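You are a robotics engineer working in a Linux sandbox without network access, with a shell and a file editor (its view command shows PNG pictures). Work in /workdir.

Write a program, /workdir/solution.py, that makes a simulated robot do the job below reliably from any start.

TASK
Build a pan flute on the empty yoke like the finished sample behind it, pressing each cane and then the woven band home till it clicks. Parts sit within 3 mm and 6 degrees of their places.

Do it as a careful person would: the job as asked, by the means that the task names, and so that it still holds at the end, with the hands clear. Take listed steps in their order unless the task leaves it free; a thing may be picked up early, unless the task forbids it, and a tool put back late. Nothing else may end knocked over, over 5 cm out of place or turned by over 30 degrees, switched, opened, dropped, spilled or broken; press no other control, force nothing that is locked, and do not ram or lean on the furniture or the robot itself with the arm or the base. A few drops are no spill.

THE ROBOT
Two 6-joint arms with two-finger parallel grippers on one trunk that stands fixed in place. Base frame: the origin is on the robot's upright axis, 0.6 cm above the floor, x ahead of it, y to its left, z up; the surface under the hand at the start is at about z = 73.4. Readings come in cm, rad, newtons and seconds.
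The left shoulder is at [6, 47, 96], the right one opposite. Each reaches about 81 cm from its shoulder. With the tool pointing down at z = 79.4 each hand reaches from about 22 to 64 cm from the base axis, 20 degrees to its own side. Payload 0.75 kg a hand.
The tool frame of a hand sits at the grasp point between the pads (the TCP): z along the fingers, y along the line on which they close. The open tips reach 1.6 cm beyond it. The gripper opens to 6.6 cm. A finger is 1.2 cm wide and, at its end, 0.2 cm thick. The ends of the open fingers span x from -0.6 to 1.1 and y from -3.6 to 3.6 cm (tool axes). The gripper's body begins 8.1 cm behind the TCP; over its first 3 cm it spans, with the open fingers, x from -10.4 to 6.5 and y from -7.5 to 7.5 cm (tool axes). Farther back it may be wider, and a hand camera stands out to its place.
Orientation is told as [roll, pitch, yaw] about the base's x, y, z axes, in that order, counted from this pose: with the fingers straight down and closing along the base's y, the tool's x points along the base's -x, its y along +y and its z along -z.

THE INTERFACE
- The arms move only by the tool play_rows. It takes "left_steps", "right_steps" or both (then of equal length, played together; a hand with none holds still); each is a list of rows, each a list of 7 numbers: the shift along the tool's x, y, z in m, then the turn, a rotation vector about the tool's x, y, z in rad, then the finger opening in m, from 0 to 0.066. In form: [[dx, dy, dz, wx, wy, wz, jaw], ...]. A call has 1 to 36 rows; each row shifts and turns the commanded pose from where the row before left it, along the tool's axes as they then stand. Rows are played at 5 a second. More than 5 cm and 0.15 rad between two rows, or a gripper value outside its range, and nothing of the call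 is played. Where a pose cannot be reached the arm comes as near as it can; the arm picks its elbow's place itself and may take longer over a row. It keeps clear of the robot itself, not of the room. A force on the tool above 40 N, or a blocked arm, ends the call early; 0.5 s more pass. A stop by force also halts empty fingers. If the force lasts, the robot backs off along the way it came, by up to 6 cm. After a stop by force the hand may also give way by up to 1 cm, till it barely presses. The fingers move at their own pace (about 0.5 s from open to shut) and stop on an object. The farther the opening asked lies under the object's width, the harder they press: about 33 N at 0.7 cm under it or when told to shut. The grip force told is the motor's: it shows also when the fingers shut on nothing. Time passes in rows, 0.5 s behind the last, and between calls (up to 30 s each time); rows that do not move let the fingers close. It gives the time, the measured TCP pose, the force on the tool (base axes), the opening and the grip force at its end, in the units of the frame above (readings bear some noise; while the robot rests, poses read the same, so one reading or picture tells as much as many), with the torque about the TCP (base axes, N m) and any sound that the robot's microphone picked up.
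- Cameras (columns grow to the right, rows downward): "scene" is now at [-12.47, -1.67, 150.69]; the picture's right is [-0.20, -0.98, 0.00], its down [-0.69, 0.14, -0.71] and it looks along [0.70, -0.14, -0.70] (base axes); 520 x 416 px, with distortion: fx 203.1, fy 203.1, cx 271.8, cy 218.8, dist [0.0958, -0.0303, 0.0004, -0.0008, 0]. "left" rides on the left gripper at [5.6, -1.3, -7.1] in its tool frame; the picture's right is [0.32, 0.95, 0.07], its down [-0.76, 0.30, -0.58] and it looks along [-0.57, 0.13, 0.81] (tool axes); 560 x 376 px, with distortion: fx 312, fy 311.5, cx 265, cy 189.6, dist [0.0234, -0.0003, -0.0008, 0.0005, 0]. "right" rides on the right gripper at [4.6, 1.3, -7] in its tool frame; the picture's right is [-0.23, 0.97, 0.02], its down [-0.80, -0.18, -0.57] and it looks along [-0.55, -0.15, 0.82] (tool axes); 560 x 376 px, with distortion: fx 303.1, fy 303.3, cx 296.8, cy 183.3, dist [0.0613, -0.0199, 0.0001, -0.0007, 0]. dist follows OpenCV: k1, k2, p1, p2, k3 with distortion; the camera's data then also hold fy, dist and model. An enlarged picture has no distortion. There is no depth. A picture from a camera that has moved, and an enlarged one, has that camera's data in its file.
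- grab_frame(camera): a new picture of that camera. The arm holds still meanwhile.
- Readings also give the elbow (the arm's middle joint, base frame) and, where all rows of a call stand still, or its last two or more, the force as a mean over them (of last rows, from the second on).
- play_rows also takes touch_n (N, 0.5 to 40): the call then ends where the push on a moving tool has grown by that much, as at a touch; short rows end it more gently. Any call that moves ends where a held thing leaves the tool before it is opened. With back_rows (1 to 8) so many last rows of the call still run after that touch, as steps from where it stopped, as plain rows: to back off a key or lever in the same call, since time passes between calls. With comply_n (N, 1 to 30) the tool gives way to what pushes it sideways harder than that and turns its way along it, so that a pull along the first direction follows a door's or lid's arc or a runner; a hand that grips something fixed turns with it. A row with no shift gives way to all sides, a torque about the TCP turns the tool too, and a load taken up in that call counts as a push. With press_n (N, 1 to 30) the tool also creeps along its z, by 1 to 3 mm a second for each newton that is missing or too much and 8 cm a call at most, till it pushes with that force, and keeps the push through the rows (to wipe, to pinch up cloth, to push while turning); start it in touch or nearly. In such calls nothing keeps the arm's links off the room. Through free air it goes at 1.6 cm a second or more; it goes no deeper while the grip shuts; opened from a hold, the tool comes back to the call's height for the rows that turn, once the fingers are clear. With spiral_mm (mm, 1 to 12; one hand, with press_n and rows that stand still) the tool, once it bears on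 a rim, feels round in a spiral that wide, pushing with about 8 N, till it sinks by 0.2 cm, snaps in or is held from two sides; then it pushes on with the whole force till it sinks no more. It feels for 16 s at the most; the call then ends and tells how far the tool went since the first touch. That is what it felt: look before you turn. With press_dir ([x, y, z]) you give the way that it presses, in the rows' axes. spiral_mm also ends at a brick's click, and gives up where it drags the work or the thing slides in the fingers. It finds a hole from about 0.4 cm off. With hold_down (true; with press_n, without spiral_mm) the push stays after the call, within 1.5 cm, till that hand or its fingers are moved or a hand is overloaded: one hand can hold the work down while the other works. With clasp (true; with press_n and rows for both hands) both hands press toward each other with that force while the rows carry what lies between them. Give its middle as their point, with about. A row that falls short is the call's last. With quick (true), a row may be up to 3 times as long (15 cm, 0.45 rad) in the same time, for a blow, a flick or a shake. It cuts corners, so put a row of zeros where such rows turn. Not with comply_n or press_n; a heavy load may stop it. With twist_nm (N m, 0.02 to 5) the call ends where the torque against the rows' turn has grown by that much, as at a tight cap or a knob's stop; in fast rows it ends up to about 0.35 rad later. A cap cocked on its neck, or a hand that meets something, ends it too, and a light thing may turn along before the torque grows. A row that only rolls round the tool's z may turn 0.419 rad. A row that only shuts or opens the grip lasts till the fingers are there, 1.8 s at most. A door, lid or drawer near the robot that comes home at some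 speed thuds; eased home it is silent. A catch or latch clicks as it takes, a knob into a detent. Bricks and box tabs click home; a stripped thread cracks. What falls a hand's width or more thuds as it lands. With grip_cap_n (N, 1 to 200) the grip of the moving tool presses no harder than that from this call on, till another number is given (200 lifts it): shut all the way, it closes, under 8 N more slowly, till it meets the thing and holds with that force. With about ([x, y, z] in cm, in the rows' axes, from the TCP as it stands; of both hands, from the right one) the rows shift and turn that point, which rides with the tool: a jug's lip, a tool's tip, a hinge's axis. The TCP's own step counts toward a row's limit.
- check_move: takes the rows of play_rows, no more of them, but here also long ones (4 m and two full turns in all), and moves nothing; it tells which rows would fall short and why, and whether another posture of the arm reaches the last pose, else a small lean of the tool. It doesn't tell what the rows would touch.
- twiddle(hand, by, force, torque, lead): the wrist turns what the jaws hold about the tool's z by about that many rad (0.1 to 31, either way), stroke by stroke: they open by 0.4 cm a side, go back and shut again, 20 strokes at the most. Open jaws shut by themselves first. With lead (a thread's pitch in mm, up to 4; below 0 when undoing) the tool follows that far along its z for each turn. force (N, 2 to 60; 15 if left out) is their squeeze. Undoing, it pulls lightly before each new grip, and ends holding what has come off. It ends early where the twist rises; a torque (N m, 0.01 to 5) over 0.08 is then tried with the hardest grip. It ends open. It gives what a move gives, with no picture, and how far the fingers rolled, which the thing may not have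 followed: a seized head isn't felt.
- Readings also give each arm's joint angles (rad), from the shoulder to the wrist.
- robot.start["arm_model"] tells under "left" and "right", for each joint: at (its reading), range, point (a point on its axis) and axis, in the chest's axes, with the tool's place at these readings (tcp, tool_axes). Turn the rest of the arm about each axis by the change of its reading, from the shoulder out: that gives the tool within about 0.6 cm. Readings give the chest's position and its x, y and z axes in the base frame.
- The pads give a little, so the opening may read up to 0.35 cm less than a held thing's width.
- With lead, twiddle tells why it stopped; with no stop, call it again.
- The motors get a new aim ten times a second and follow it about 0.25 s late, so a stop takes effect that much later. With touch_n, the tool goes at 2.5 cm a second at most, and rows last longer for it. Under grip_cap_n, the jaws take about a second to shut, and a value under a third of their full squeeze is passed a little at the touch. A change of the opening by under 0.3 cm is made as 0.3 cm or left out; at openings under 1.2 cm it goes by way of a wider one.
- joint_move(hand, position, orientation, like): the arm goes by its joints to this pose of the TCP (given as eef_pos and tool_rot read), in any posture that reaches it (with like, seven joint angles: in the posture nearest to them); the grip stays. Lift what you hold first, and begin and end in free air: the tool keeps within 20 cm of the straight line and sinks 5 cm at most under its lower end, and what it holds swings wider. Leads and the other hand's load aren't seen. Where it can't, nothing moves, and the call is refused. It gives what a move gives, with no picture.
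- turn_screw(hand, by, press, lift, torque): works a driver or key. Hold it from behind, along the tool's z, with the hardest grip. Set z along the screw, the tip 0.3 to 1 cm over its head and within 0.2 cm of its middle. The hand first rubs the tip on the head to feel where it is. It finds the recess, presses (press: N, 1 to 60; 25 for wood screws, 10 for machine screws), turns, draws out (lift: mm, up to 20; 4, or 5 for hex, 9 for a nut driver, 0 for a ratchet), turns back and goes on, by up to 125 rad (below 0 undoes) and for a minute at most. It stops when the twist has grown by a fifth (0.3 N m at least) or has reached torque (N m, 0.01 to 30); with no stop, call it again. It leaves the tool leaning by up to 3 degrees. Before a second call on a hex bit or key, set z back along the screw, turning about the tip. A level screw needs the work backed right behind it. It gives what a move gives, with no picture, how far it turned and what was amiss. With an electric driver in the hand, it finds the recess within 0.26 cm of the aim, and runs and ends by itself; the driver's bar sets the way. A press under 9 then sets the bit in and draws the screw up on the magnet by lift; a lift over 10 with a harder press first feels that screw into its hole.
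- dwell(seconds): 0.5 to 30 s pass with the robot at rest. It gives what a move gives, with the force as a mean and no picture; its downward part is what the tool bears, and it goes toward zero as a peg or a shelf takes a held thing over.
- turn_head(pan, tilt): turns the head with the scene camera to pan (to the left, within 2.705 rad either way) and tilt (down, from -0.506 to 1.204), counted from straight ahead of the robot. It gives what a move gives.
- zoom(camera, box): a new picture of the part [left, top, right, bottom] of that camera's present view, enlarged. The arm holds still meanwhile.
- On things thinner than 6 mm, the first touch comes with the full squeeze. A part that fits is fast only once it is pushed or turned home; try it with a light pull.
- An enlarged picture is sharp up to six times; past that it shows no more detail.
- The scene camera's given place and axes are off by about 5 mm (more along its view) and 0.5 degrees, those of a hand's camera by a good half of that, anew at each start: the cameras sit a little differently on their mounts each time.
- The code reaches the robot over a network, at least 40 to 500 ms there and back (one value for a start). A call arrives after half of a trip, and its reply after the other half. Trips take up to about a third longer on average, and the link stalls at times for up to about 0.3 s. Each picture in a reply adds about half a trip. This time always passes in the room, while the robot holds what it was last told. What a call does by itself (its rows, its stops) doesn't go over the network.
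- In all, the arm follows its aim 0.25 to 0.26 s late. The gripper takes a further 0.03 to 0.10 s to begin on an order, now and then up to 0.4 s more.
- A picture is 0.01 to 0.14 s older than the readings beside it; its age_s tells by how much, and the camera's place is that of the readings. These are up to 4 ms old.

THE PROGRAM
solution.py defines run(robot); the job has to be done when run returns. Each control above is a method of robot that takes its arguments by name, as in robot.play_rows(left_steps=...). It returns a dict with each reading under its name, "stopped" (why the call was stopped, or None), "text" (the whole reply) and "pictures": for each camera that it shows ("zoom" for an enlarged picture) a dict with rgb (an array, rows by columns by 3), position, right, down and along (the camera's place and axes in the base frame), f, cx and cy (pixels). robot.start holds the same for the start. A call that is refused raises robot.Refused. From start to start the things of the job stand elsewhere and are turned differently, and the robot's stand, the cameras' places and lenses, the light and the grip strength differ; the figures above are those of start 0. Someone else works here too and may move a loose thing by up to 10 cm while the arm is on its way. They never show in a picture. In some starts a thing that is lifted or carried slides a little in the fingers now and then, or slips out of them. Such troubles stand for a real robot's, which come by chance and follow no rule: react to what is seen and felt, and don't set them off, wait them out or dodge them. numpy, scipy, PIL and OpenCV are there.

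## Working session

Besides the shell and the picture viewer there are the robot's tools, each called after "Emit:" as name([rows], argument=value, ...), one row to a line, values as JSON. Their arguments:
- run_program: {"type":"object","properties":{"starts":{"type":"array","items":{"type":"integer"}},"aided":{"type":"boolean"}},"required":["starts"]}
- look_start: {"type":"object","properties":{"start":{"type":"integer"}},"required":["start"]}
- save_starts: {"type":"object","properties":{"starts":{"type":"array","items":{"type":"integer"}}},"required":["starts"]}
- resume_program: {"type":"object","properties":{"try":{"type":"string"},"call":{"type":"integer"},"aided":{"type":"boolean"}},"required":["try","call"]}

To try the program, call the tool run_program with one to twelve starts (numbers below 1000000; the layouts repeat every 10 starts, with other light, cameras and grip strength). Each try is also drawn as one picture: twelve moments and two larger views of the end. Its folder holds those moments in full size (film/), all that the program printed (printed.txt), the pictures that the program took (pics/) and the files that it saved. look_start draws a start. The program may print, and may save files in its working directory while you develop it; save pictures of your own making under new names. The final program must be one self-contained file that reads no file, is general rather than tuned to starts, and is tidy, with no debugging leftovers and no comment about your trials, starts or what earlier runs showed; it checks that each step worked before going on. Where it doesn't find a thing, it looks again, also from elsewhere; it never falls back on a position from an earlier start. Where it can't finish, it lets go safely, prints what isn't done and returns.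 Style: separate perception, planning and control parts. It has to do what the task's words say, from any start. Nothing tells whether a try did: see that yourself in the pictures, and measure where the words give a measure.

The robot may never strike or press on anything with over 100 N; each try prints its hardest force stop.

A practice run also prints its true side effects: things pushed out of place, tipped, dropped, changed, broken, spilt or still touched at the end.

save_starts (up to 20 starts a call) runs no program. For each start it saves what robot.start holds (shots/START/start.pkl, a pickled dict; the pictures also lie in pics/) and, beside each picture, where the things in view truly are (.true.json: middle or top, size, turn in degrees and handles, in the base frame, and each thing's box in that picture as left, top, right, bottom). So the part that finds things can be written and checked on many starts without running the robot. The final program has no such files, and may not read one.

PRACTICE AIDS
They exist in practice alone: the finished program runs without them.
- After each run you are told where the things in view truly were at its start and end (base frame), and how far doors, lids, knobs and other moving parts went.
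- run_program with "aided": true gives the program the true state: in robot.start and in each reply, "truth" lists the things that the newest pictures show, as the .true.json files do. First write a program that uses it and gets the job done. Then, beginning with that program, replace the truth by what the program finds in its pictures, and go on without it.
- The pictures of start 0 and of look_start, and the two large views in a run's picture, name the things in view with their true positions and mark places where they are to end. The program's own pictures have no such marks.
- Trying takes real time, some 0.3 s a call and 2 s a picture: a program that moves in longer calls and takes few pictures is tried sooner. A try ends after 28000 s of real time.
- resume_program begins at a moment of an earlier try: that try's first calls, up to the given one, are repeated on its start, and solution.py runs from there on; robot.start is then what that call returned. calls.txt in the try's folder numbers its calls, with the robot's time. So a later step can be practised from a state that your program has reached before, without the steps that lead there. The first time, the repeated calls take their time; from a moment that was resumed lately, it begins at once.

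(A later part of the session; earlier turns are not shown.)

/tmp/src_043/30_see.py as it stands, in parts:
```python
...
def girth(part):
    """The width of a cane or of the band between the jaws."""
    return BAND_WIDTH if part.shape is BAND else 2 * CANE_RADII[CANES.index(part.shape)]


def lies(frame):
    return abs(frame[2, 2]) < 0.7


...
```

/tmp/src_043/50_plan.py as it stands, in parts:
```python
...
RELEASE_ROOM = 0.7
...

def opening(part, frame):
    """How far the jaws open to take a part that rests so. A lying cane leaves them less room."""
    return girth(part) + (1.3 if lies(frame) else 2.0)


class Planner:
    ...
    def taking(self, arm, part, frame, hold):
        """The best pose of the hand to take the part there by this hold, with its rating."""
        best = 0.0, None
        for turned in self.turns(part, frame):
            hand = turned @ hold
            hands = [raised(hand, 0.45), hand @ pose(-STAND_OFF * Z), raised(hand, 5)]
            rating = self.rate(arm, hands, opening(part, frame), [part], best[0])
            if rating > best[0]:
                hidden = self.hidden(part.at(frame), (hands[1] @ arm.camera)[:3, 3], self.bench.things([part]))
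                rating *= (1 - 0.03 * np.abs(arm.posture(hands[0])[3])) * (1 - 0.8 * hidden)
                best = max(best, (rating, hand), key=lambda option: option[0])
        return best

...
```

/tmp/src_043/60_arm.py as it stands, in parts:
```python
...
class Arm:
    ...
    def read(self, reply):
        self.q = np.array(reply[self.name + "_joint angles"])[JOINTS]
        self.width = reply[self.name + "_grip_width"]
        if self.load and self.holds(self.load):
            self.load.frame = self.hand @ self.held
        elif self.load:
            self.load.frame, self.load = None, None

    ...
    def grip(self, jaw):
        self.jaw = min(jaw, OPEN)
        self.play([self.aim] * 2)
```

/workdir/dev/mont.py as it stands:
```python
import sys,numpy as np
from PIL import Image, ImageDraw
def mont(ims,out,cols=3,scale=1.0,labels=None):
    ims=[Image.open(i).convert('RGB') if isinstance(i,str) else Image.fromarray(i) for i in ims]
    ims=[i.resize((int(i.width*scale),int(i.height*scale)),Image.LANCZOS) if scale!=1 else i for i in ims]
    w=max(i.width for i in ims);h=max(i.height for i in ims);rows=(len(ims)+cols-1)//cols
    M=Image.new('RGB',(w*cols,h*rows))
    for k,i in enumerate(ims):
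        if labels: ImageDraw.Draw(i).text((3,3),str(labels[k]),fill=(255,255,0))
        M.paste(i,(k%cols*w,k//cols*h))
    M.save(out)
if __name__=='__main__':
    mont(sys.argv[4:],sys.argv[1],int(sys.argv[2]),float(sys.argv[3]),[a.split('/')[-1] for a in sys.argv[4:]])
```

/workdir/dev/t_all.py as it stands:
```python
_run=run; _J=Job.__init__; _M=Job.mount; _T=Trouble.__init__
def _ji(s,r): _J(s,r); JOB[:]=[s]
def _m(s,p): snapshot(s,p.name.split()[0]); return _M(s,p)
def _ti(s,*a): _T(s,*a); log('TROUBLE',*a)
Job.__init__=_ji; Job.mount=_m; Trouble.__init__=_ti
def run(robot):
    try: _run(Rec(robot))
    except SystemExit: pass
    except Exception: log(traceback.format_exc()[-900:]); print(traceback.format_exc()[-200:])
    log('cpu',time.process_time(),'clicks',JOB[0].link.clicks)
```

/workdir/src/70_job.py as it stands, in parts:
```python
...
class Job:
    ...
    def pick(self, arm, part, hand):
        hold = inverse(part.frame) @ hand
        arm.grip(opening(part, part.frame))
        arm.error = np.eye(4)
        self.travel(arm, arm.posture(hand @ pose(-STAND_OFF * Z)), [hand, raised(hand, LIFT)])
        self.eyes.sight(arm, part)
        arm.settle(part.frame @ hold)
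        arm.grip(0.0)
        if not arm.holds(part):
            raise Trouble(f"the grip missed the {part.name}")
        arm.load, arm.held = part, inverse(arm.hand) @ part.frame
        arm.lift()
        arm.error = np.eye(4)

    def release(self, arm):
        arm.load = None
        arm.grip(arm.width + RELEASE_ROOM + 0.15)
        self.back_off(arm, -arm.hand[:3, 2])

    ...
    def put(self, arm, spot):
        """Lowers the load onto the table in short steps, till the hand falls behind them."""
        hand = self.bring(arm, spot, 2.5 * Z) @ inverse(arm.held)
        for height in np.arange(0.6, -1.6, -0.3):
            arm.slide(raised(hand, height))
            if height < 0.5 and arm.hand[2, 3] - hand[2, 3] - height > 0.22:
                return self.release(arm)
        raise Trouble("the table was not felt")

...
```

Emit:
run_program(starts=[162,163,164,165,166,167,168,169,170,171,172,173])

```text
start 162: the program ran to its end; ended at 711 s after 410 calls; force stops 0; side effects: none; picture: runs/043_start162/film.png
truly, at the start (base frame, cm): red-banded cane middle [53.9, 7.0, 82.0], turned -88.0 degrees; orange-banded cane middle [55.8, -44.3, 81.1], turned -88.0 degrees; yellow-banded cane middle [53.5, 17.4, 80.3], turned -88.0 degrees; green-banded cane middle [54.1, 1.8, 79.9], turned -88.0 degrees; teal-banded cane middle [55.6, -39.1, 79.3], turned -88.0 degrees; blue-banded cane middle [56.0, -49.5, 78.7], turned -88.0 degrees; purple-banded cane middle [53.7, 12.2, 78.1], turned -88.0 degrees; woven band middle [35.0, -27.3, 74.1], turned -77.0 degrees; flute yoke middle [53.8, -17.4, 78.0], turned -88.0 degrees
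truly, at the end (base frame, cm): red-banded cane middle [53.6, -11.0, 82.4], turned 156.0 degrees; orange-banded cane middle [53.7, -13.4, 81.5], turned -70.0 degrees; yellow-banded cane middle [53.7, -15.7, 80.7], turned 23.0 degrees; green-banded cane middle [53.8, -17.9, 80.3], turned -13.0 degrees; teal-banded cane middle [53.9, -20.0, 79.7], turned 79.0 degrees; blue-banded cane middle [54.0, -22.0, 79.1], turned -68.0 degrees; purple-banded cane middle [54.0, -24.0, 78.5], turned 8.0 degrees; woven band middle [53.8, -17.4, 79.4], turned -88.0 degrees; flute yoke middle [53.8, -17.4, 78.0], turned -88.0 degrees
The pan flute is built.

start 163: the program ran to its end; ended at 1006 s after 462 calls; force stops 0; side effects: none; picture: runs/043_start163/film.png
truly, at the start (base frame, cm): red-banded cane middle [59.1, -24.5, 82.0], turned -90.0 degrees; orange-banded cane middle [58.9, 21.7, 81.1], turned -90.0 degrees; yellow-banded cane middle [58.8, 32.1, 80.3], turned -90.0 degrees; green-banded cane middle [59.1, -29.7, 79.9], turned -90.0 degrees; teal-banded cane middle [58.9, 16.5, 79.2], turned -90.0 degrees; blue-banded cane middle [58.8, 26.9, 78.6], turned -90.0 degrees; purple-banded cane middle [59.2, -34.9, 78.1], turned -90.0 degrees; woven band middle [47.4, -28.7, 74.0], turned -90.0 degrees; flute yoke middle [58.0, -2.7, 77.9], turned -90.0 degrees
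truly, at the end (base frame, cm): red-banded cane middle [57.9, 3.6, 82.4], turned 15.0 degrees; orange-banded cane middle [58.0, 1.2, 81.5], turned 157.0 degrees; yellow-banded cane middle [58.0, -1.0, 80.7], turned -129.0 degrees; green-banded cane middle [58.0, -3.2, 80.3], turned 31.0 degrees; teal-banded cane middle [58.0, -5.4, 79.6], turned 154.0 degrees; blue-banded cane middle [58.0, -7.4, 79.0], turned -116.0 degrees; purple-banded cane middle [58.0, -9.4, 78.5], turned -91.0 degrees; woven band middle [58.0, -2.8, 79.3], turned -90.0 degrees
The pan flute is built.

start 164: the program ran to its end; ended at 1339 s after 546 calls; force stops 0; side effects: none; picture: runs/043_start164/film.png
truly, at the start (base frame, cm): red-banded cane middle [61.6, -31.5, 82.2], turned -89.0 degrees; orange-banded cane middle [60.8, 19.9, 81.3], turned -89.0 degrees; yellow-banded cane middle [61.7, -36.7, 80.5], turned -89.0 degrees; green-banded cane middle [61.0, 9.5, 80.1], turned -89.0 degrees; teal-banded cane middle [60.9, 14.7, 79.5], turned -89.0 degrees; blue-banded cane middle [61.8, -41.9, 78.9], turned -89.0 degrees; purple-banded cane middle [60.8, 25.1, 78.3], turned -89.0 degrees; woven band middle [50.7, -22.6, 74.3], turned -53.0 degrees; flute yoke middle [60.3, -9.7, 78.2], turned -89.0 degrees; comb frame middle [62.7, 93.9, 79.3], turned -89.0 degrees
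truly, at the end (base frame, cm): red-banded cane middle [60.2, -3.3, 82.6], turned 17.0 degrees; orange-banded cane middle [60.3, -5.6, 81.7], turned -175.0 degrees; yellow-banded cane middle [60.3, -7.9, 80.9], turned -80.0 degrees; green-banded cane middle [60.3, -10.1, 80.5], turned -176.0 degrees; teal-banded cane middle [60.4, -12.2, 79.9], turned -175.0 degrees; blue-banded cane middle [60.4, -14.3, 79.3], turned -68.0 degrees; purple-banded cane middle [60.4, -16.2, 78.7], turned -114.0 degrees; woven band middle [60.3, -9.6, 79.6], turned -89.0 degrees
The pan flute is built.

start 165: the program ran to its end; ended at 1073 s after 499 calls; force stops 0; side effects: none; picture: runs/043_start165/film.png
truly, at the start (base frame, cm): red-banded cane middle [56.6, 15.1, 83.4], turned -90.0 degrees; orange-banded cane middle [56.6, 25.5, 82.5], turned -90.0 degrees; yellow-banded cane middle [56.6, 20.3, 81.6], turned -90.0 degrees; green-banded cane middle [56.5, 30.7, 81.2], turned -90.0 degrees; teal-banded cane middle [56.7, -31.1, 80.6], turned -90.0 degrees; blue-banded cane middle [56.7, -25.9, 80.0], turned -90.0 degrees; purple-banded cane middle [56.7, -36.3, 79.4], turned -90.0 degrees; woven band middle [34.4, -18.1, 75.4], turned -131.0 degrees; comb frame middle [59.4, 99.4, 80.4], turned -90.0 degrees; flute yoke middle [55.6, -4.1, 79.3], turned -90.0 degrees
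truly, at the end (base frame, cm): red-banded cane middle [55.7, 2.2, 83.7], turned 113.0 degrees; orange-banded cane middle [55.7, -0.1, 82.8], turned 140.0 degrees; yellow-banded cane middle [55.7, -2.4, 82.0], turned 103.0 degrees; green-banded cane middle [55.6, -4.6, 81.6], turned 62.0 degrees; teal-banded cane middle [55.6, -6.7, 81.0], turned -2.0 degrees; blue-banded cane middle [55.6, -8.8, 80.4], turned 44.0 degrees; purple-banded cane middle [55.6, -10.7, 79.8], turned -91.0 degrees; woven band middle [55.6, -4.1, 80.7], turned -90.0 degrees
The pan flute is built.

start 166: the program ran to its end; ended at 872 s after 475 calls; force stops 0; side effects: none; picture: runs/043_start166/film.png
truly, at the start (base frame, cm): red-banded cane middle [57.1, 15.9, 83.5], turned -88.0 degrees; orange-banded cane middle [58.6, -35.5, 82.6], turned -88.0 degrees; yellow-banded cane middle [56.9, 21.1, 81.8], turned -88.0 degrees; green-banded cane middle [58.4, -30.3, 81.4], turned -88.0 degrees; teal-banded cane middle [57.2, 10.7, 80.8], turned -88.0 degrees; blue-banded cane middle [56.8, 26.2, 80.2], turned -86.0 degrees; purple-banded cane middle [58.7, -40.7, 79.6], turned -88.0 degrees; woven band middle [49.7, -28.7, 75.6], turned -102.0 degrees; flute yoke middle [56.8, -8.5, 79.5], turned -88.0 degrees; comb frame middle [57.8, 95.0, 80.6], turned -88.0 degrees; crown board middle [39.9, 102.0, 76.0], turned -88.0 degrees; foundation frame middle [57.6, 100.0, 80.6], turned -88.0 degrees
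truly, at the end (base frame, cm): red-banded cane middle [56.6, -2.2, 83.9], turned 147.0 degrees; orange-banded cane middle [56.6, -4.5, 83.0], turned -82.0 degrees; yellow-banded cane middle [56.7, -6.8, 82.2], turned 135.0 degrees; green-banded cane middle [56.8, -9.0, 81.8], turned -83.0 degrees; teal-banded cane middle [56.8, -11.1, 81.2], turned -133.0 degrees; blue-banded cane middle [56.9, -13.2, 80.6], turned -104.0 degrees; purple-banded cane middle [56.9, -15.1, 80.0], turned -73.0 degrees; woven band middle [56.7, -8.5, 80.9], turned -88.0 degrees
Trying again, as the band is not where it was.
The pan flute is built.

start 167: the program ran to its end; ended at 860 s after 408 calls; force stops 0; side effects: none; picture: runs/043_start167/film.png
truly, at the start (base frame, cm): red-banded cane middle [54.0, 7.9, 82.2], turned -88.0 degrees; orange-banded cane middle [55.4, -38.3, 81.4], turned -88.0 degrees; yellow-banded cane middle [54.1, 2.7, 80.5], turned -88.0 degrees; green-banded cane middle [55.8, -48.7, 80.1], turned -88.0 degrees; teal-banded cane middle [53.8, 13.1, 79.5], turned -88.0 degrees; blue-banded cane middle [55.6, -43.5, 78.9], turned -88.0 degrees; purple-banded cane middle [53.6, 18.3, 78.3], turned -88.0 degrees; woven band middle [45.4, -26.0, 74.3], turned -88.0 degrees; flute yoke middle [53.7, -16.5, 78.2], turned -88.0 degrees
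truly, at the end (base frame, cm): red-banded cane middle [53.6, -10.2, 82.6], turned 152.0 degrees; orange-banded cane middle [53.6, -12.6, 81.7], turned 77.0 degrees; yellow-banded cane middle [53.7, -14.9, 80.9], turned -13.0 degrees; green-banded cane middle [53.8, -17.1, 80.5], turned -73.0 degrees; teal-banded cane middle [53.9, -19.2, 79.9], turned -89.0 degrees; blue-banded cane middle [53.9, -21.2, 79.3], turned 81.0 degrees; purple-banded cane middle [54.0, -23.2, 78.7], turned -105.0 degrees; woven band middle [53.8, -16.6, 79.6], turned -88.0 degrees; flute yoke middle [53.8, -16.6, 78.2], turned -88.0 degrees
The pan flute is built.

start 168: the program ran to its end; ended at 748 s after 427 calls; force stops 0; side effects: none; picture: runs/043_start168/film.png
truly, at the start (base frame, cm): red-banded cane middle [57.0, -29.5, 82.0], turned -85.0 degrees; orange-banded cane middle [51.4, 32.1, 81.1], turned -85.0 degrees; yellow-banded cane middle [51.9, 26.9, 80.3], turned -85.0 degrees; green-banded cane middle [56.6, -24.3, 79.9], turned -85.0 degrees; teal-banded cane middle [52.4, 21.7, 79.3], turned -85.0 degrees; blue-banded cane middle [57.5, -34.6, 78.7], turned -85.0 degrees; purple-banded cane middle [52.8, 16.6, 78.1], turned -85.0 degrees; woven band middle [41.5, -13.3, 74.1], turned -110.0 degrees; flute yoke middle [53.6, -2.7, 78.0], turned -85.0 degrees; comb frame middle [48.2, 100.8, 79.1], turned -85.0 degrees; foundation frame middle [47.7, 105.8, 79.1], turned -85.0 degrees; crown board middle [29.9, 106.6, 74.5], turned -85.0 degrees
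truly, at the end (base frame, cm): red-banded cane middle [53.0, 3.6, 82.4], turned -93.0 degrees; orange-banded cane middle [53.2, 1.3, 81.5], turned -29.0 degrees; yellow-banded cane middle [53.4, -1.0, 80.7], turned -112.0 degrees; green-banded cane middle [53.6, -3.2, 80.3], turned 44.0 degrees; teal-banded cane middle [53.8, -5.3, 79.7], turned -102.0 degrees; blue-banded cane middle [54.0, -7.3, 79.1], turned -70.0 degrees; purple-banded cane middle [54.1, -9.3, 78.5], turned -103.0 degrees; woven band middle [53.6, -2.7, 79.4], turned -85.0 degrees
The pan flute is built.

start 169: the program ran to its end; ended at 1058 s after 470 calls; force stops 0; side effects: none; picture: runs/043_start169/film.png
truly, at the start (base frame, cm): red-banded cane middle [60.4, -27.7, 81.8], turned -87.0 degrees; orange-banded cane middle [57.4, 23.7, 80.9], turned -87.0 degrees; yellow-banded cane middle [60.7, -32.8, 80.1], turned -87.0 degrees; green-banded cane middle [56.8, 34.0, 79.7], turned -87.0 degrees; teal-banded cane middle [57.1, 28.8, 79.1], turned -87.0 degrees; blue-banded cane middle [57.7, 18.5, 78.5], turned -87.0 degrees; purple-banded cane middle [60.1, -22.5, 77.9], turned -87.0 degrees; woven band middle [49.6, -25.1, 73.9], turned -88.0 degrees; flute yoke middle [57.8, -0.8, 77.8], turned -87.0 degrees
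truly, at the end (base frame, cm): red-banded cane middle [57.4, 5.6, 82.2], turned 22.0 degrees; orange-banded cane middle [57.6, 3.2, 81.3], turned -120.0 degrees; yellow-banded cane middle [57.7, 0.9, 80.5], turned 31.0 degrees; green-banded cane middle [57.8, -1.3, 80.1], turned 7.0 degrees; teal-banded cane middle [57.9, -3.4, 79.5], turned -113.0 degrees; blue-banded cane middle [58.0, -5.4, 78.9], turned -121.0 degrees; purple-banded cane middle [58.2, -7.4, 78.3], turned 29.0 degrees; woven band middle [57.8, -0.8, 79.2], turned -87.0 degrees
The pan flute is built.

start 170: the program ran to its end; ended at 720 s after 375 calls; force stops 0; side effects: none; picture: runs/043_start170/film.png
truly, at the start (base frame, cm): red-banded cane middle [52.4, 9.4, 82.6], turned -91.0 degrees; orange-banded cane middle [52.5, 19.8, 81.7], turned -91.0 degrees; yellow-banded cane middle [52.0, -36.8, 80.9], turned -91.0 degrees; green-banded cane middle [51.9, -42.0, 80.5], turned -91.0 degrees; teal-banded cane middle [52.5, 14.6, 79.8], turned -91.0 degrees; blue-banded cane middle [51.9, -47.2, 79.2], turned -91.0 degrees; purple-banded cane middle [52.4, 4.2, 78.7], turned -91.0 degrees; woven band middle [34.4, -28.9, 74.6], turned 87.0 degrees; flute yoke middle [51.2, -15.0, 78.5], turned -91.0 degrees; comb frame middle [56.2, 88.5, 79.6], turned -91.0 degrees; crown board middle [38.6, 96.1, 75.0], turned -91.0 degrees; foundation frame middle [56.3, 93.5, 79.6], turned -91.0 degrees; comb frame middle [56.3, 98.5, 79.6], turned -91.0 degrees; finished sample flute middle [80.2, -15.3, 92.0], turned -91.0 degrees
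truly, at the end (base frame, cm): red-banded cane middle [51.2, -8.7, 83.0], turned -64.0 degrees; orange-banded cane middle [51.2, -11.0, 82.1], turned 15.0 degrees; yellow-banded cane middle [51.2, -13.3, 81.3], turned 73.0 degrees; green-banded cane middle [51.2, -15.5, 80.9], turned 76.0 degrees; teal-banded cane middle [51.2, -17.6, 80.2], turned -107.0 degrees; blue-banded cane middle [51.1, -19.7, 79.6], turned 90.0 degrees; purple-banded cane middle [51.1, -21.6, 79.1], turned -21.0 degrees; woven band middle [51.2, -15.0, 80.0], turned -90.0 degrees; flute yoke middle [51.2, -15.0, 78.5], turned -90.0 degrees
The pan flute is built.

start 171: the program ran to its end; ended at 850 s after 400 calls; force stops 0; side effects: none; picture: runs/043_start171/film.png
truly, at the start (base frame, cm): red-banded cane middle [54.2, -40.6, 83.4], turned -89.0 degrees; orange-banded cane middle [53.0, 10.8, 82.5], turned -89.0 degrees; yellow-banded cane middle [52.7, 21.2, 81.7], turned -89.0 degrees; green-banded cane middle [54.1, -35.4, 81.3], turned -89.0 degrees; teal-banded cane middle [53.1, 5.6, 80.7], turned -89.0 degrees; blue-banded cane middle [52.9, 16.0, 80.1], turned -89.0 degrees; purple-banded cane middle [54.3, -45.8, 79.5], turned -89.0 degrees; woven band middle [41.9, -25.1, 75.5], turned -70.0 degrees; comb frame middle [54.1, 90.0, 80.5], turned -89.0 degrees; flute yoke middle [52.6, -13.6, 79.4], turned -89.0 degrees; foundation frame middle [54.0, 95.0, 80.5], turned -89.0 degrees; crown board middle [36.2, 97.0, 75.9], turned -89.0 degrees; comb frame middle [53.9, 100.0, 80.5], turned -89.0 degrees
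truly, at the end (base frame, cm): red-banded cane middle [52.4, -7.3, 83.8], turned -99.0 degrees; orange-banded cane middle [52.5, -9.7, 82.9], turned -74.0 degrees; yellow-banded cane middle [52.5, -11.9, 82.1], turned 16.0 degrees; green-banded cane middle [52.6, -14.1, 81.7], turned 75.0 degrees; teal-banded cane middle [52.6, -16.2, 81.1], turned -17.0 degrees; blue-banded cane middle [52.7, -18.3, 80.5], turned -102.0 degrees; purple-banded cane middle [52.7, -20.2, 79.9], turned 80.0 degrees; woven band middle [52.6, -13.6, 80.8], turned -89.0 degrees; flute yoke middle [52.6, -13.6, 79.4], turned -89.0 degrees
The pan flute is built.

start 172: the program ran to its end; ended at 769 s after 464 calls; force stops 0; side effects: none; picture: runs/043_start172/film.png
truly, at the start (base frame, cm): red-banded cane middle [53.9, 7.0, 83.4], turned -88.0 degrees; orange-banded cane middle [55.8, -44.3, 82.5], turned -88.0 degrees; yellow-banded cane middle [53.5, 17.4, 81.7], turned -88.0 degrees; green-banded cane middle [54.1, 1.8, 81.3], turned -88.0 degrees; teal-banded cane middle [55.6, -39.1, 80.7], turned -88.0 degrees; blue-banded cane middle [56.0, -49.5, 80.1], turned -88.0 degrees; purple-banded cane middle [53.7, 12.2, 79.5], turned -88.0 degrees; woven band middle [35.0, -27.3, 75.5], turned -77.0 degrees; flute yoke middle [53.8, -17.4, 79.4], turned -88.0 degrees
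truly, at the end (base frame, cm): red-banded cane middle [53.6, -11.0, 83.8], turned 154.0 degrees; orange-banded cane middle [53.6, -13.4, 82.9], turned -71.0 degrees; yellow-banded cane middle [53.7, -15.7, 82.1], turned -157.0 degrees; green-banded cane middle [53.8, -17.9, 81.7], turned -12.0 degrees; teal-banded cane middle [53.9, -20.0, 81.1], turned 67.0 degrees; blue-banded cane middle [53.9, -22.0, 80.5], turned -73.0 degrees; purple-banded cane middle [54.0, -24.0, 79.9], turned 17.0 degrees; woven band middle [53.8, -17.4, 80.8], turned -88.0 degrees; flute yoke middle [53.8, -17.4, 79.4], turned -88.0 degrees
Trying again, as the yellow cane is not where it was.
The pan flute is built.

start 173: the program ran to its end; ended at 1003 s after 442 calls; force stops 0; side effects: none; picture: runs/043_start173/film.png
truly, at the start (base frame, cm): red-banded cane middle [54.1, -19.5, 81.8], turned -90.0 degrees; orange-banded cane middle [53.8, 26.7, 80.9], turned -90.0 degrees; yellow-banded cane middle [53.8, 37.1, 80.1], turned -90.0 degrees; green-banded cane middle [54.1, -24.7, 79.7], turned -90.0 degrees; teal-banded cane middle [53.8, 21.5, 79.1], turned -90.0 degrees; blue-banded cane middle [53.8, 31.9, 78.5], turned -90.0 degrees; purple-banded cane middle [54.1, -29.9, 77.9], turned -90.0 degrees; woven band middle [42.4, -23.7, 73.9], turned -90.0 degrees; flute yoke middle [53.0, 2.3, 77.8], turned -90.0 degrees
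truly, at the end (base frame, cm): red-banded cane middle [52.9, 8.7, 82.2], turned -47.0 degrees; orange-banded cane middle [52.9, 6.3, 81.3], turned -88.0 degrees; yellow-banded cane middle [52.9, 4.0, 80.5], turned -79.0 degrees; green-banded cane middle [52.9, 1.8, 80.1], turned -36.0 degrees; teal-banded cane middle [52.9, -0.3, 79.5], turned 149.0 degrees; blue-banded cane middle [52.9, -2.3, 78.9], turned -168.0 degrees; purple-banded cane middle [53.0, -4.3, 78.3], turned -51.0 degrees; woven band middle [52.9, 2.3, 79.2], turned -90.0 degrees
The pan flute is built.
```

```bash
cd /workdir; grep -B9 -A22 "TROUBLE" runs/043_start172/dbg.txt | cut -c1-150; cat dev/stands.py; python3 dev/stands.py | tail -40
```

```text
[158]    grip left 2.4 -> 2.37 0.1
[159]    slide left miss mm [-4.49  0.26 -6.01] deg [ 0.82  0.18 -0.58] F [ 6. -6. -3.] w 2.37
[159]    transfer right yellow cane 0.00 at [-0.  -0.   7.8] lean 60 az -28 q [ 1.21  0.88  1.3  -1.09  1.37  2.09]
[159] > pick right yellow cane  t=287
[160]    grip right 3.74 -> 3.72 0.1
[160] > travel right   t=288
[160] > travel left  t=288
[164]     fit 68 find_hand  11 sup [0.72] [2002] step [-0.   -0.26 -0.15] [-0.37 -0.22  0.04]
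[164]     fit 69 sight yellow cane 1 sup [0.22] [252] step [0.42 0.04 0.81] [ 0.14 -0.22  0.  ]
[164] TROUBLE the yellow cane is not where it was
[164] > recover t=305
[164] > park t=305
[165] > release left t=307
[166]    grip left 3.22 -> 3.26 0.1
[167] > release right t=310
[168]    grip right 4.57 -> 4.54 0.1
[168] > travel left  t=311
[170] > travel right  t=313
[174]     fit 71 find_again yellow cane 1 sup [0.13] [340] step [-0.39  0.54 -0.36] [ 0.83  1.73 -0.03]
[175]     fit 72 find_again green cane 1 sup [0.86] [275] step [ 0.06  0.01 -0.03] [-0.03 -0.19 -0.  ]
[176]     fit 73 find_again teal cane 1 sup [0.84] [249] step [ 0.03 -0.03 -0.05] [ 0.   -0.12 -0.  ]
[177]     fit 74 find_again blue cane 1 sup [0.84] [227] step [ 0.04 -0.01 -0.06] [-0.13 -0.09 -0.  ]
[178]     fit 75 find_again purple cane 1 sup [0.85] [208] step [ 0.02  0.02 -0.02] [ 0.1  -0.27 -0.  ]
[179]     fit 76 find_again band 1 sup [0.87] [882] step [ 0.02 -0.01 -0.04] [-0.11  0.06 -0.05]
[179] SNAP yellow
[179] > mount yellow cane t=320
[183] > fetch yellow cane t=320
[183]    transfer right yellow cane 0.00 at [-0.3   0.    7.85] lean 10 az -32 q [ 1.12  0.83  1.28 -0.23  1.05 -1.43]
[183] > pick right yellow cane  t=320
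[184]    grip right 3.04 -> 3.02 0.1
[184] > travel right   t=327
[186]     fit 77 find_hand  11 sup [0.] [0] step [0. 0. 0.] [0. 0. 0.]
import json,glob,collections,numpy as np
S={}
for d in glob.glob('/workdir/shots/*'):
    s=int(d.split('/')[-1]); T={}
    for f in glob.glob(d+'/pics/*.true.json'):
        for x in json.load(open(f))['things']: T[x['name']]=x
    S[s]=T
REL={s%10:np.subtract(T['flute yoke']['centre'],T['woven band']['centre']) for s,T in S.items() if 'flute yoke' in T and 'woven band' in T}
def yoke(s):
    T=S[s]
    return np.array(T['flute yoke']['centre']) if 'flute yoke' in T else T['woven band']['centre']+REL[s%10] if 'woven band' in T and s%10 in REL else None
if __name__=='__main__':
    out=collections.defaultdict(lambda:collections.defaultdict(list))
    for s in sorted(S):
        y=yoke(s); out[s%10][None if y is None else (round(y[0]+.01),round(y[1]+.01))].append(s)
    for k in sorted(out): print(k,{p:(len(v),v[0]) for p,v in out[k].items()})
0 {(51, -15): (16, 0)}
1 {(53, -14): (16, 1)}
2 {(54, -17): (16, 2)}
3 {(53, 2): (11, 3), (58, -3): (5, 23)}
4 {(55, -5): (9, 4), (60, -10): (7, 14)}
5 {(56, 6): (2, 5), (56, -4): (9, 15), (61, 11): (5, 25)}
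6 {(57, -8): (13, 6), (52, 1): (3, 26)}
7 {(54, -16): (16, 7)}
8 {(54, -3): (4, 8), (55, -13): (12, 18)}
9 {(58, -1): (16, 9)}
```

```bash
cd /workdir && grep -A50 "fit 77 find_hand" runs/043_start172/dbg.txt | grep -v "slide\|travel" | cut -c1-150 | head -30; python3 dev/mont.py /tmp/m.png 2 0.5 runs/043_start172/f0069_0.jpg runs/043_start172/f0078_0.jpg
```

```text
[186]     fit 77 find_hand  11 sup [0.] [0] step [0. 0. 0.] [0. 0. 0.]
[186]     fit 78 sight yellow cane 1 sup [0.92] [176] step [-0.   -0.16 -0.57] [-5.27 -1.95 -0.63]
[189]    grip right 0.0 -> 1.55 33.4
[192] > insert yellow cane  t=343
[192] > bring right   left t=343
[193] > post_helper t=349
[195]     fit 79 find_hand  11 sup [0.78] [3156] step [-0.07 -0.01  0.05] [ 0.37  0.15 -0.04]
[197]     fit 82 watch yellow cane 1 sup [0.87 0.82] [321, 321] step [ 0.17  0.21 -0.2 ] [ 1.9  -0.39 -0.04]
[197]     fit 83 watch yellow cane 1 sup [0.87 0.81] [321, 321] step [ 0.17  0.21 -0.2 ] [ 1.9  -0.39 -0.07]
[197]     fit 84 watch yellow cane 1 sup [0.86 0.83] [323, 322] step [ 0.14  0.22 -0.19] [ 1.89 -0.34 -3.67]
[197]    WATCH mm [ 7.47  1.2  64.03] tilt [ 1.67 -0.38] yaw 160.3 pinch [-0.6  0.   8.2] f 84
[197] > enter yellow cane  t=355
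[197] > guide   t=355
[201]     fit 87 watch yellow cane 1 sup [0.86 0.82] [327, 306] step [-0.02  0.04  0.03] [ 0.19 -0.    0.06]
[201]    WATCH mm [ 0.4   3.27 47.76] tilt [ 3.79 -8.03] yaw 160.1 pinch [-0.6  0.   8.1] f 87
[201] > guide   t=361
[205]     fit 90 watch yellow cane 1 sup [0.86 0.8 ] [327, 304] step [-0.01  0.04  0.01] [0.08 0.06 0.04]
[205]    WATCH mm [-1.32  1.33 45.87] tilt [ 4.32 -7.78] yaw 160.2 pinch [-0.6 -0.   8.1] f 90
[210]     fit 93 watch yellow cane 1 sup [0.86 0.78] [283, 270] step [ 0.05 -0.15  0.03] [ 2.5  -0.9  -0.06]
[210]    WATCH mm [-0.38 -0.01 26.4 ] tilt [ 2.36 -0.51] yaw 159.9 pinch [-0.5  0.1  8.1] f 93
[212]    urge -9 right miss mm [ 0.47 -0.19 -0.12] deg [-0.03  0.03 -0.16] F [4. 2. 6.] w 1.55
[213]    urge -13 right miss mm [ 0.88 -0.38  0.07] deg [-0.17 -0.06 -0.24] F [ 4.  2. 10.] w 1.55
[214]    TEXT heard: snap
[214]    urge -17 right miss mm [ 0.04 -0.8  -2.12] deg [-0.57 -0.01 -0.15] F [ 2.  2. 16.] w 1.55
[214]    PRESS calls 3 moved [ 0.04 -0.8  -2.18]
[215] > release right t=380
[216]    grip right 2.4 -> 2.35 0.0
[217] > secure yellow cane  t=383
[217] > post_helper t=383
[219]     fit 96 _over_seat yellow cane 1 sup [0.84 0.87] [311, 280] step [ 0.02 -0.02  0.  ] [-0.09 -0.07  0.  ]
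```

View /tmp/m.png

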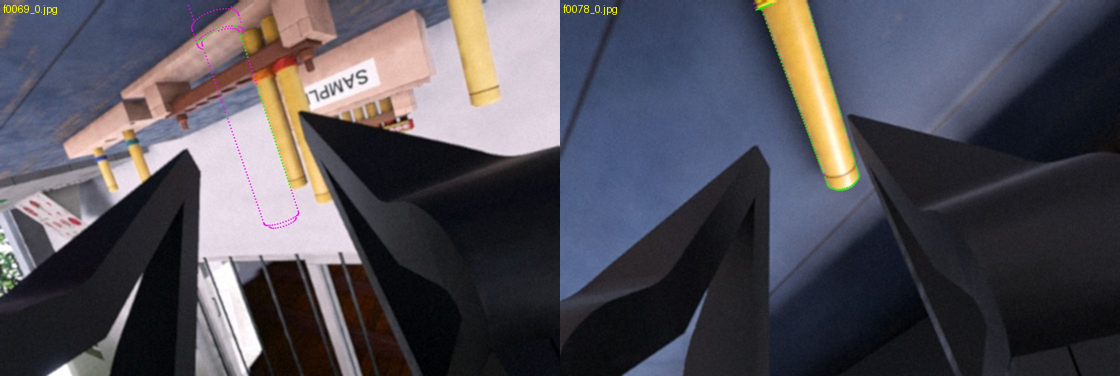

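```bash
cd /workdir && awk -F'[][]' '$2>=143 && $2<=159' runs/043_start172/dbg.txt | cut -c1-150 | tail -32; ls runs/043_start172/film; grep -E "^(157|158|159|161|163) " runs/043_start172/calls.txt | cut -c1-80
```

```text
[144]     fit 63 find_hand  11 sup [0.75] [1561] step [ 0.13 -0.14  0.33] [ 0.15 -0.11  0.07]
[144]     fit 64 sight yellow cane 1 sup [0.75] [265] step [-0.04 -0.07 -0.06] [-1.16  0.06  0.01]
[145]    slide left miss mm [-3.21 -2.16 -2.97] deg [ 0.39  0.54 -0.4 ] F [-7.  2.  3.] w 3.7
[146]    slide left miss mm [2.33 0.93 0.36] deg [-0.1  -0.28  0.12] F [ 1. -1. -4.] w 3.7
[147]    slide left miss mm [-2.03  1.01 -0.49] deg [0.08 0.23 0.23] F [ 8. -2. -5.] w 3.7
[148]    slide left miss mm [ 0.86 -0.56 -0.18] deg [ 0.22  0.17 -0.21] F [-9.  3.  2.] w 3.7
[149]    grip left 0.0 -> 1.57 33.0
[150]    slide left miss mm [-2.82  0.26 -0.31] deg [-0.28 -0.09  0.14] F [ 9. -2. -4.] w 1.57
[151]    slide left miss mm [ 1.08 -0.17  1.52] deg [ 0.08  0.25 -0.07] F [ 0. -1. -4.] w 1.57
[152]    slide left miss mm [-1.04  0.1  -0.71] deg [-0.11  0.05 -0.02] F [ 9. -2. -4.] w 1.57
[152] > put left  t=274
[152] > bring left   t=274
[152] > travel left  t=274
[154]     fit 65 watch yellow cane 1 sup [0.81] [304] step [ 0.02 -0.01 -0.14] [0.8  0.22 0.01]
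[154]     fit 66 watch yellow cane 1 sup [0.81] [304] step [ 0.09 -0.02 -0.23] [0.82 0.29 0.03]
[154]     fit 67 watch yellow cane 1 sup [0.82] [304] step [ 0.18 -0.04 -0.34] [0.83 0.38 0.02]
[154]    WATCH mm [ -91.83 -141.06    9.34] tilt [1.21 0.68] yaw 90.0 pinch [ 0.1 -0.   7.9] f 67
[155]    slide left miss mm [ 6.4  -1.31  6.23] deg [-0.21 -0.47  0.31] F [-5.  5.  3.] w 1.55
[156]    slide left miss mm [3.03 0.23 0.95] deg [-0.51 -0.15  0.31] F [ 3. -2.  4.] w 1.55
[157]    slide left miss mm [3.43 0.15 4.9 ] deg [-0.63  0.01  0.6 ] F [2. 0. 7.] w 1.55
[157] > release left t=284
[158]    grip left 2.4 -> 2.37 0.1
[159]    slide left miss mm [-4.49  0.26 -6.01] deg [ 0.82  0.18 -0.58] F [ 6. -6. -3.] w 2.37
[159]    transfer right yellow cane 0.00 at [-0.  -0.   7.8] lean 60 az -28 q [ 1.21  0.88  1.3  -1.09  1.37  2.09]
[159] > pick right yellow cane  t=287
00_0s.png
01_28s.png
02_79s.png
03_109s.png
04_139s.png
05_176s.png
06_253s.png
07_319s.png
08_399s.png
09_497s.png
10_684s.png
11_769s.png
157 283.5 s play_rows
158 285.0 s play_rows
159 286.9 s play_rows
161 294.5 s play_rows
163 305.2 s play_rows
```

```bash
cd /workdir && grep -n "opening(" src/*.py dev/*.py && python3 - <<'E'
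def sub(p,a,b):
    s=open(p).read(); assert s.count(a)==1,(p,a); open(p,'w').write(s.replace(a,b))
sub('src/50_plan.py','''def opening(part, frame):
    """How far the jaws open to take a part that rests so. A lying cane leaves them less room."""
    return girth(part) + (1.3 if lies(frame) else 2.0)
''','''def jaw_room(frame):
    """How much wider than a loose part the jaws open where it rests so. A lying cane leaves them less room."""
    return 1.3 if lies(frame) else 2.0
''')
sub('src/50_plan.py','opening(part, frame), [part]','girth(part) + jaw_room(frame), [part]')
sub('src/70_job.py','arm.grip(opening(part, part.frame))','arm.grip(girth(part) + jaw_room(part.frame))')
sub('src/70_job.py','''    def release(self, arm):
        arm.load = None
        arm.grip(arm.width + RELEASE_ROOM + 0.15)''','''    def release(self, arm, room=RELEASE_ROOM):
        arm.load = None
        arm.grip(arm.width + room + 0.15)''')
sub('src/70_job.py','                return self.release(arm)\n','                return self.release(arm, jaw_room(spot))\n')
E
grep -h -A2 "> release" runs/04[23]_*/dbg.txt | grep slide | python3 -c "
import sys,re,numpy as np
a=np.array([[float(x) for x in re.search(r'mm \[([^\]]*)\]',l)[1].split()] for l in sys.stdin]); h=np.hypot(a[:,0],a[:,1]); print(len(a),np.percentile(h,[50,90,99,100]),np.percentile(a[:,2],[0,5,50,95,100]))"
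cat dev/t_drop.py dev/drop_conf.py
```

```text
src/50_plan.py:16:def opening(part, frame):
src/50_plan.py:100:            rating = self.rate(arm, hands, opening(part, frame), [part], best[0])
src/70_job.py:130:        arm.grip(opening(part, part.frame))
275 [1.35329228 2.66195113 4.53173006 5.28185573] [-9.34  -4.873 -0.78   1.763  4.28 ]
# fault injection for testing the recovery: opens the jaws in the middle of one carry
_S=int(os.getcwd().split('start')[-1].split('_')[0]); _g={}; exec(open('/workdir/dev/drop_conf.py').read(),_g)
_WHAT,_WATCHED,_SHARE=_g['DROP'][_S]; _DONE=[]
_B=Job.bring
def _bring(s,arm,goal,shift,watcher=None):
    if not _DONE and arm.load.name.startswith(_WHAT) and bool(watcher)==_WATCHED:
        _DONE.append(arm.load); play=arm.play
        def p(aims):
            del arm.play; k=max(1,int(len(aims)*_SHARE))
            play(aims[:k]); log('DROP',arm.load.name,arm.load.middle)
            s.link.call('play_rows',**{arm.name+'_steps':[[0]*6+[(arm.width+1)/100]]*3})
            play(aims[k-1:])
        arm.play=p
    return _B(s,arm,goal,shift,watcher)
Job.bring=_bring
_M2=Job.mount
def _m2(s,p):
    if _DONE and _DONE[0] in s.bench.seated and _g.get('STOP'): print('recovered'); raise SystemExit
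    return _M2(s,p)
Job.mount=_m2
DROP={1:('red',True,0.5),2:('orange',True,1.0),4:('red',True,0.6),10:('red',True,0.5),11:('orange',False,0.6),12:('red',True,0.3),13:('orange',False,0.3),15:('blue',True,0.7),17:('band',True,0.5),18:('orange',True,0.6),20:('band',True,0.95),21:('band',True,0.2)}
STOP=True
```

```bash
cd /workdir && cat src/*.py dev/dbg.py dev/t_all.py > solution.py; rm -rf /tmp/src_044; cp -r src /tmp/src_044; python3 -m py_compile solution.py && echo ok
```

```text
ok
```

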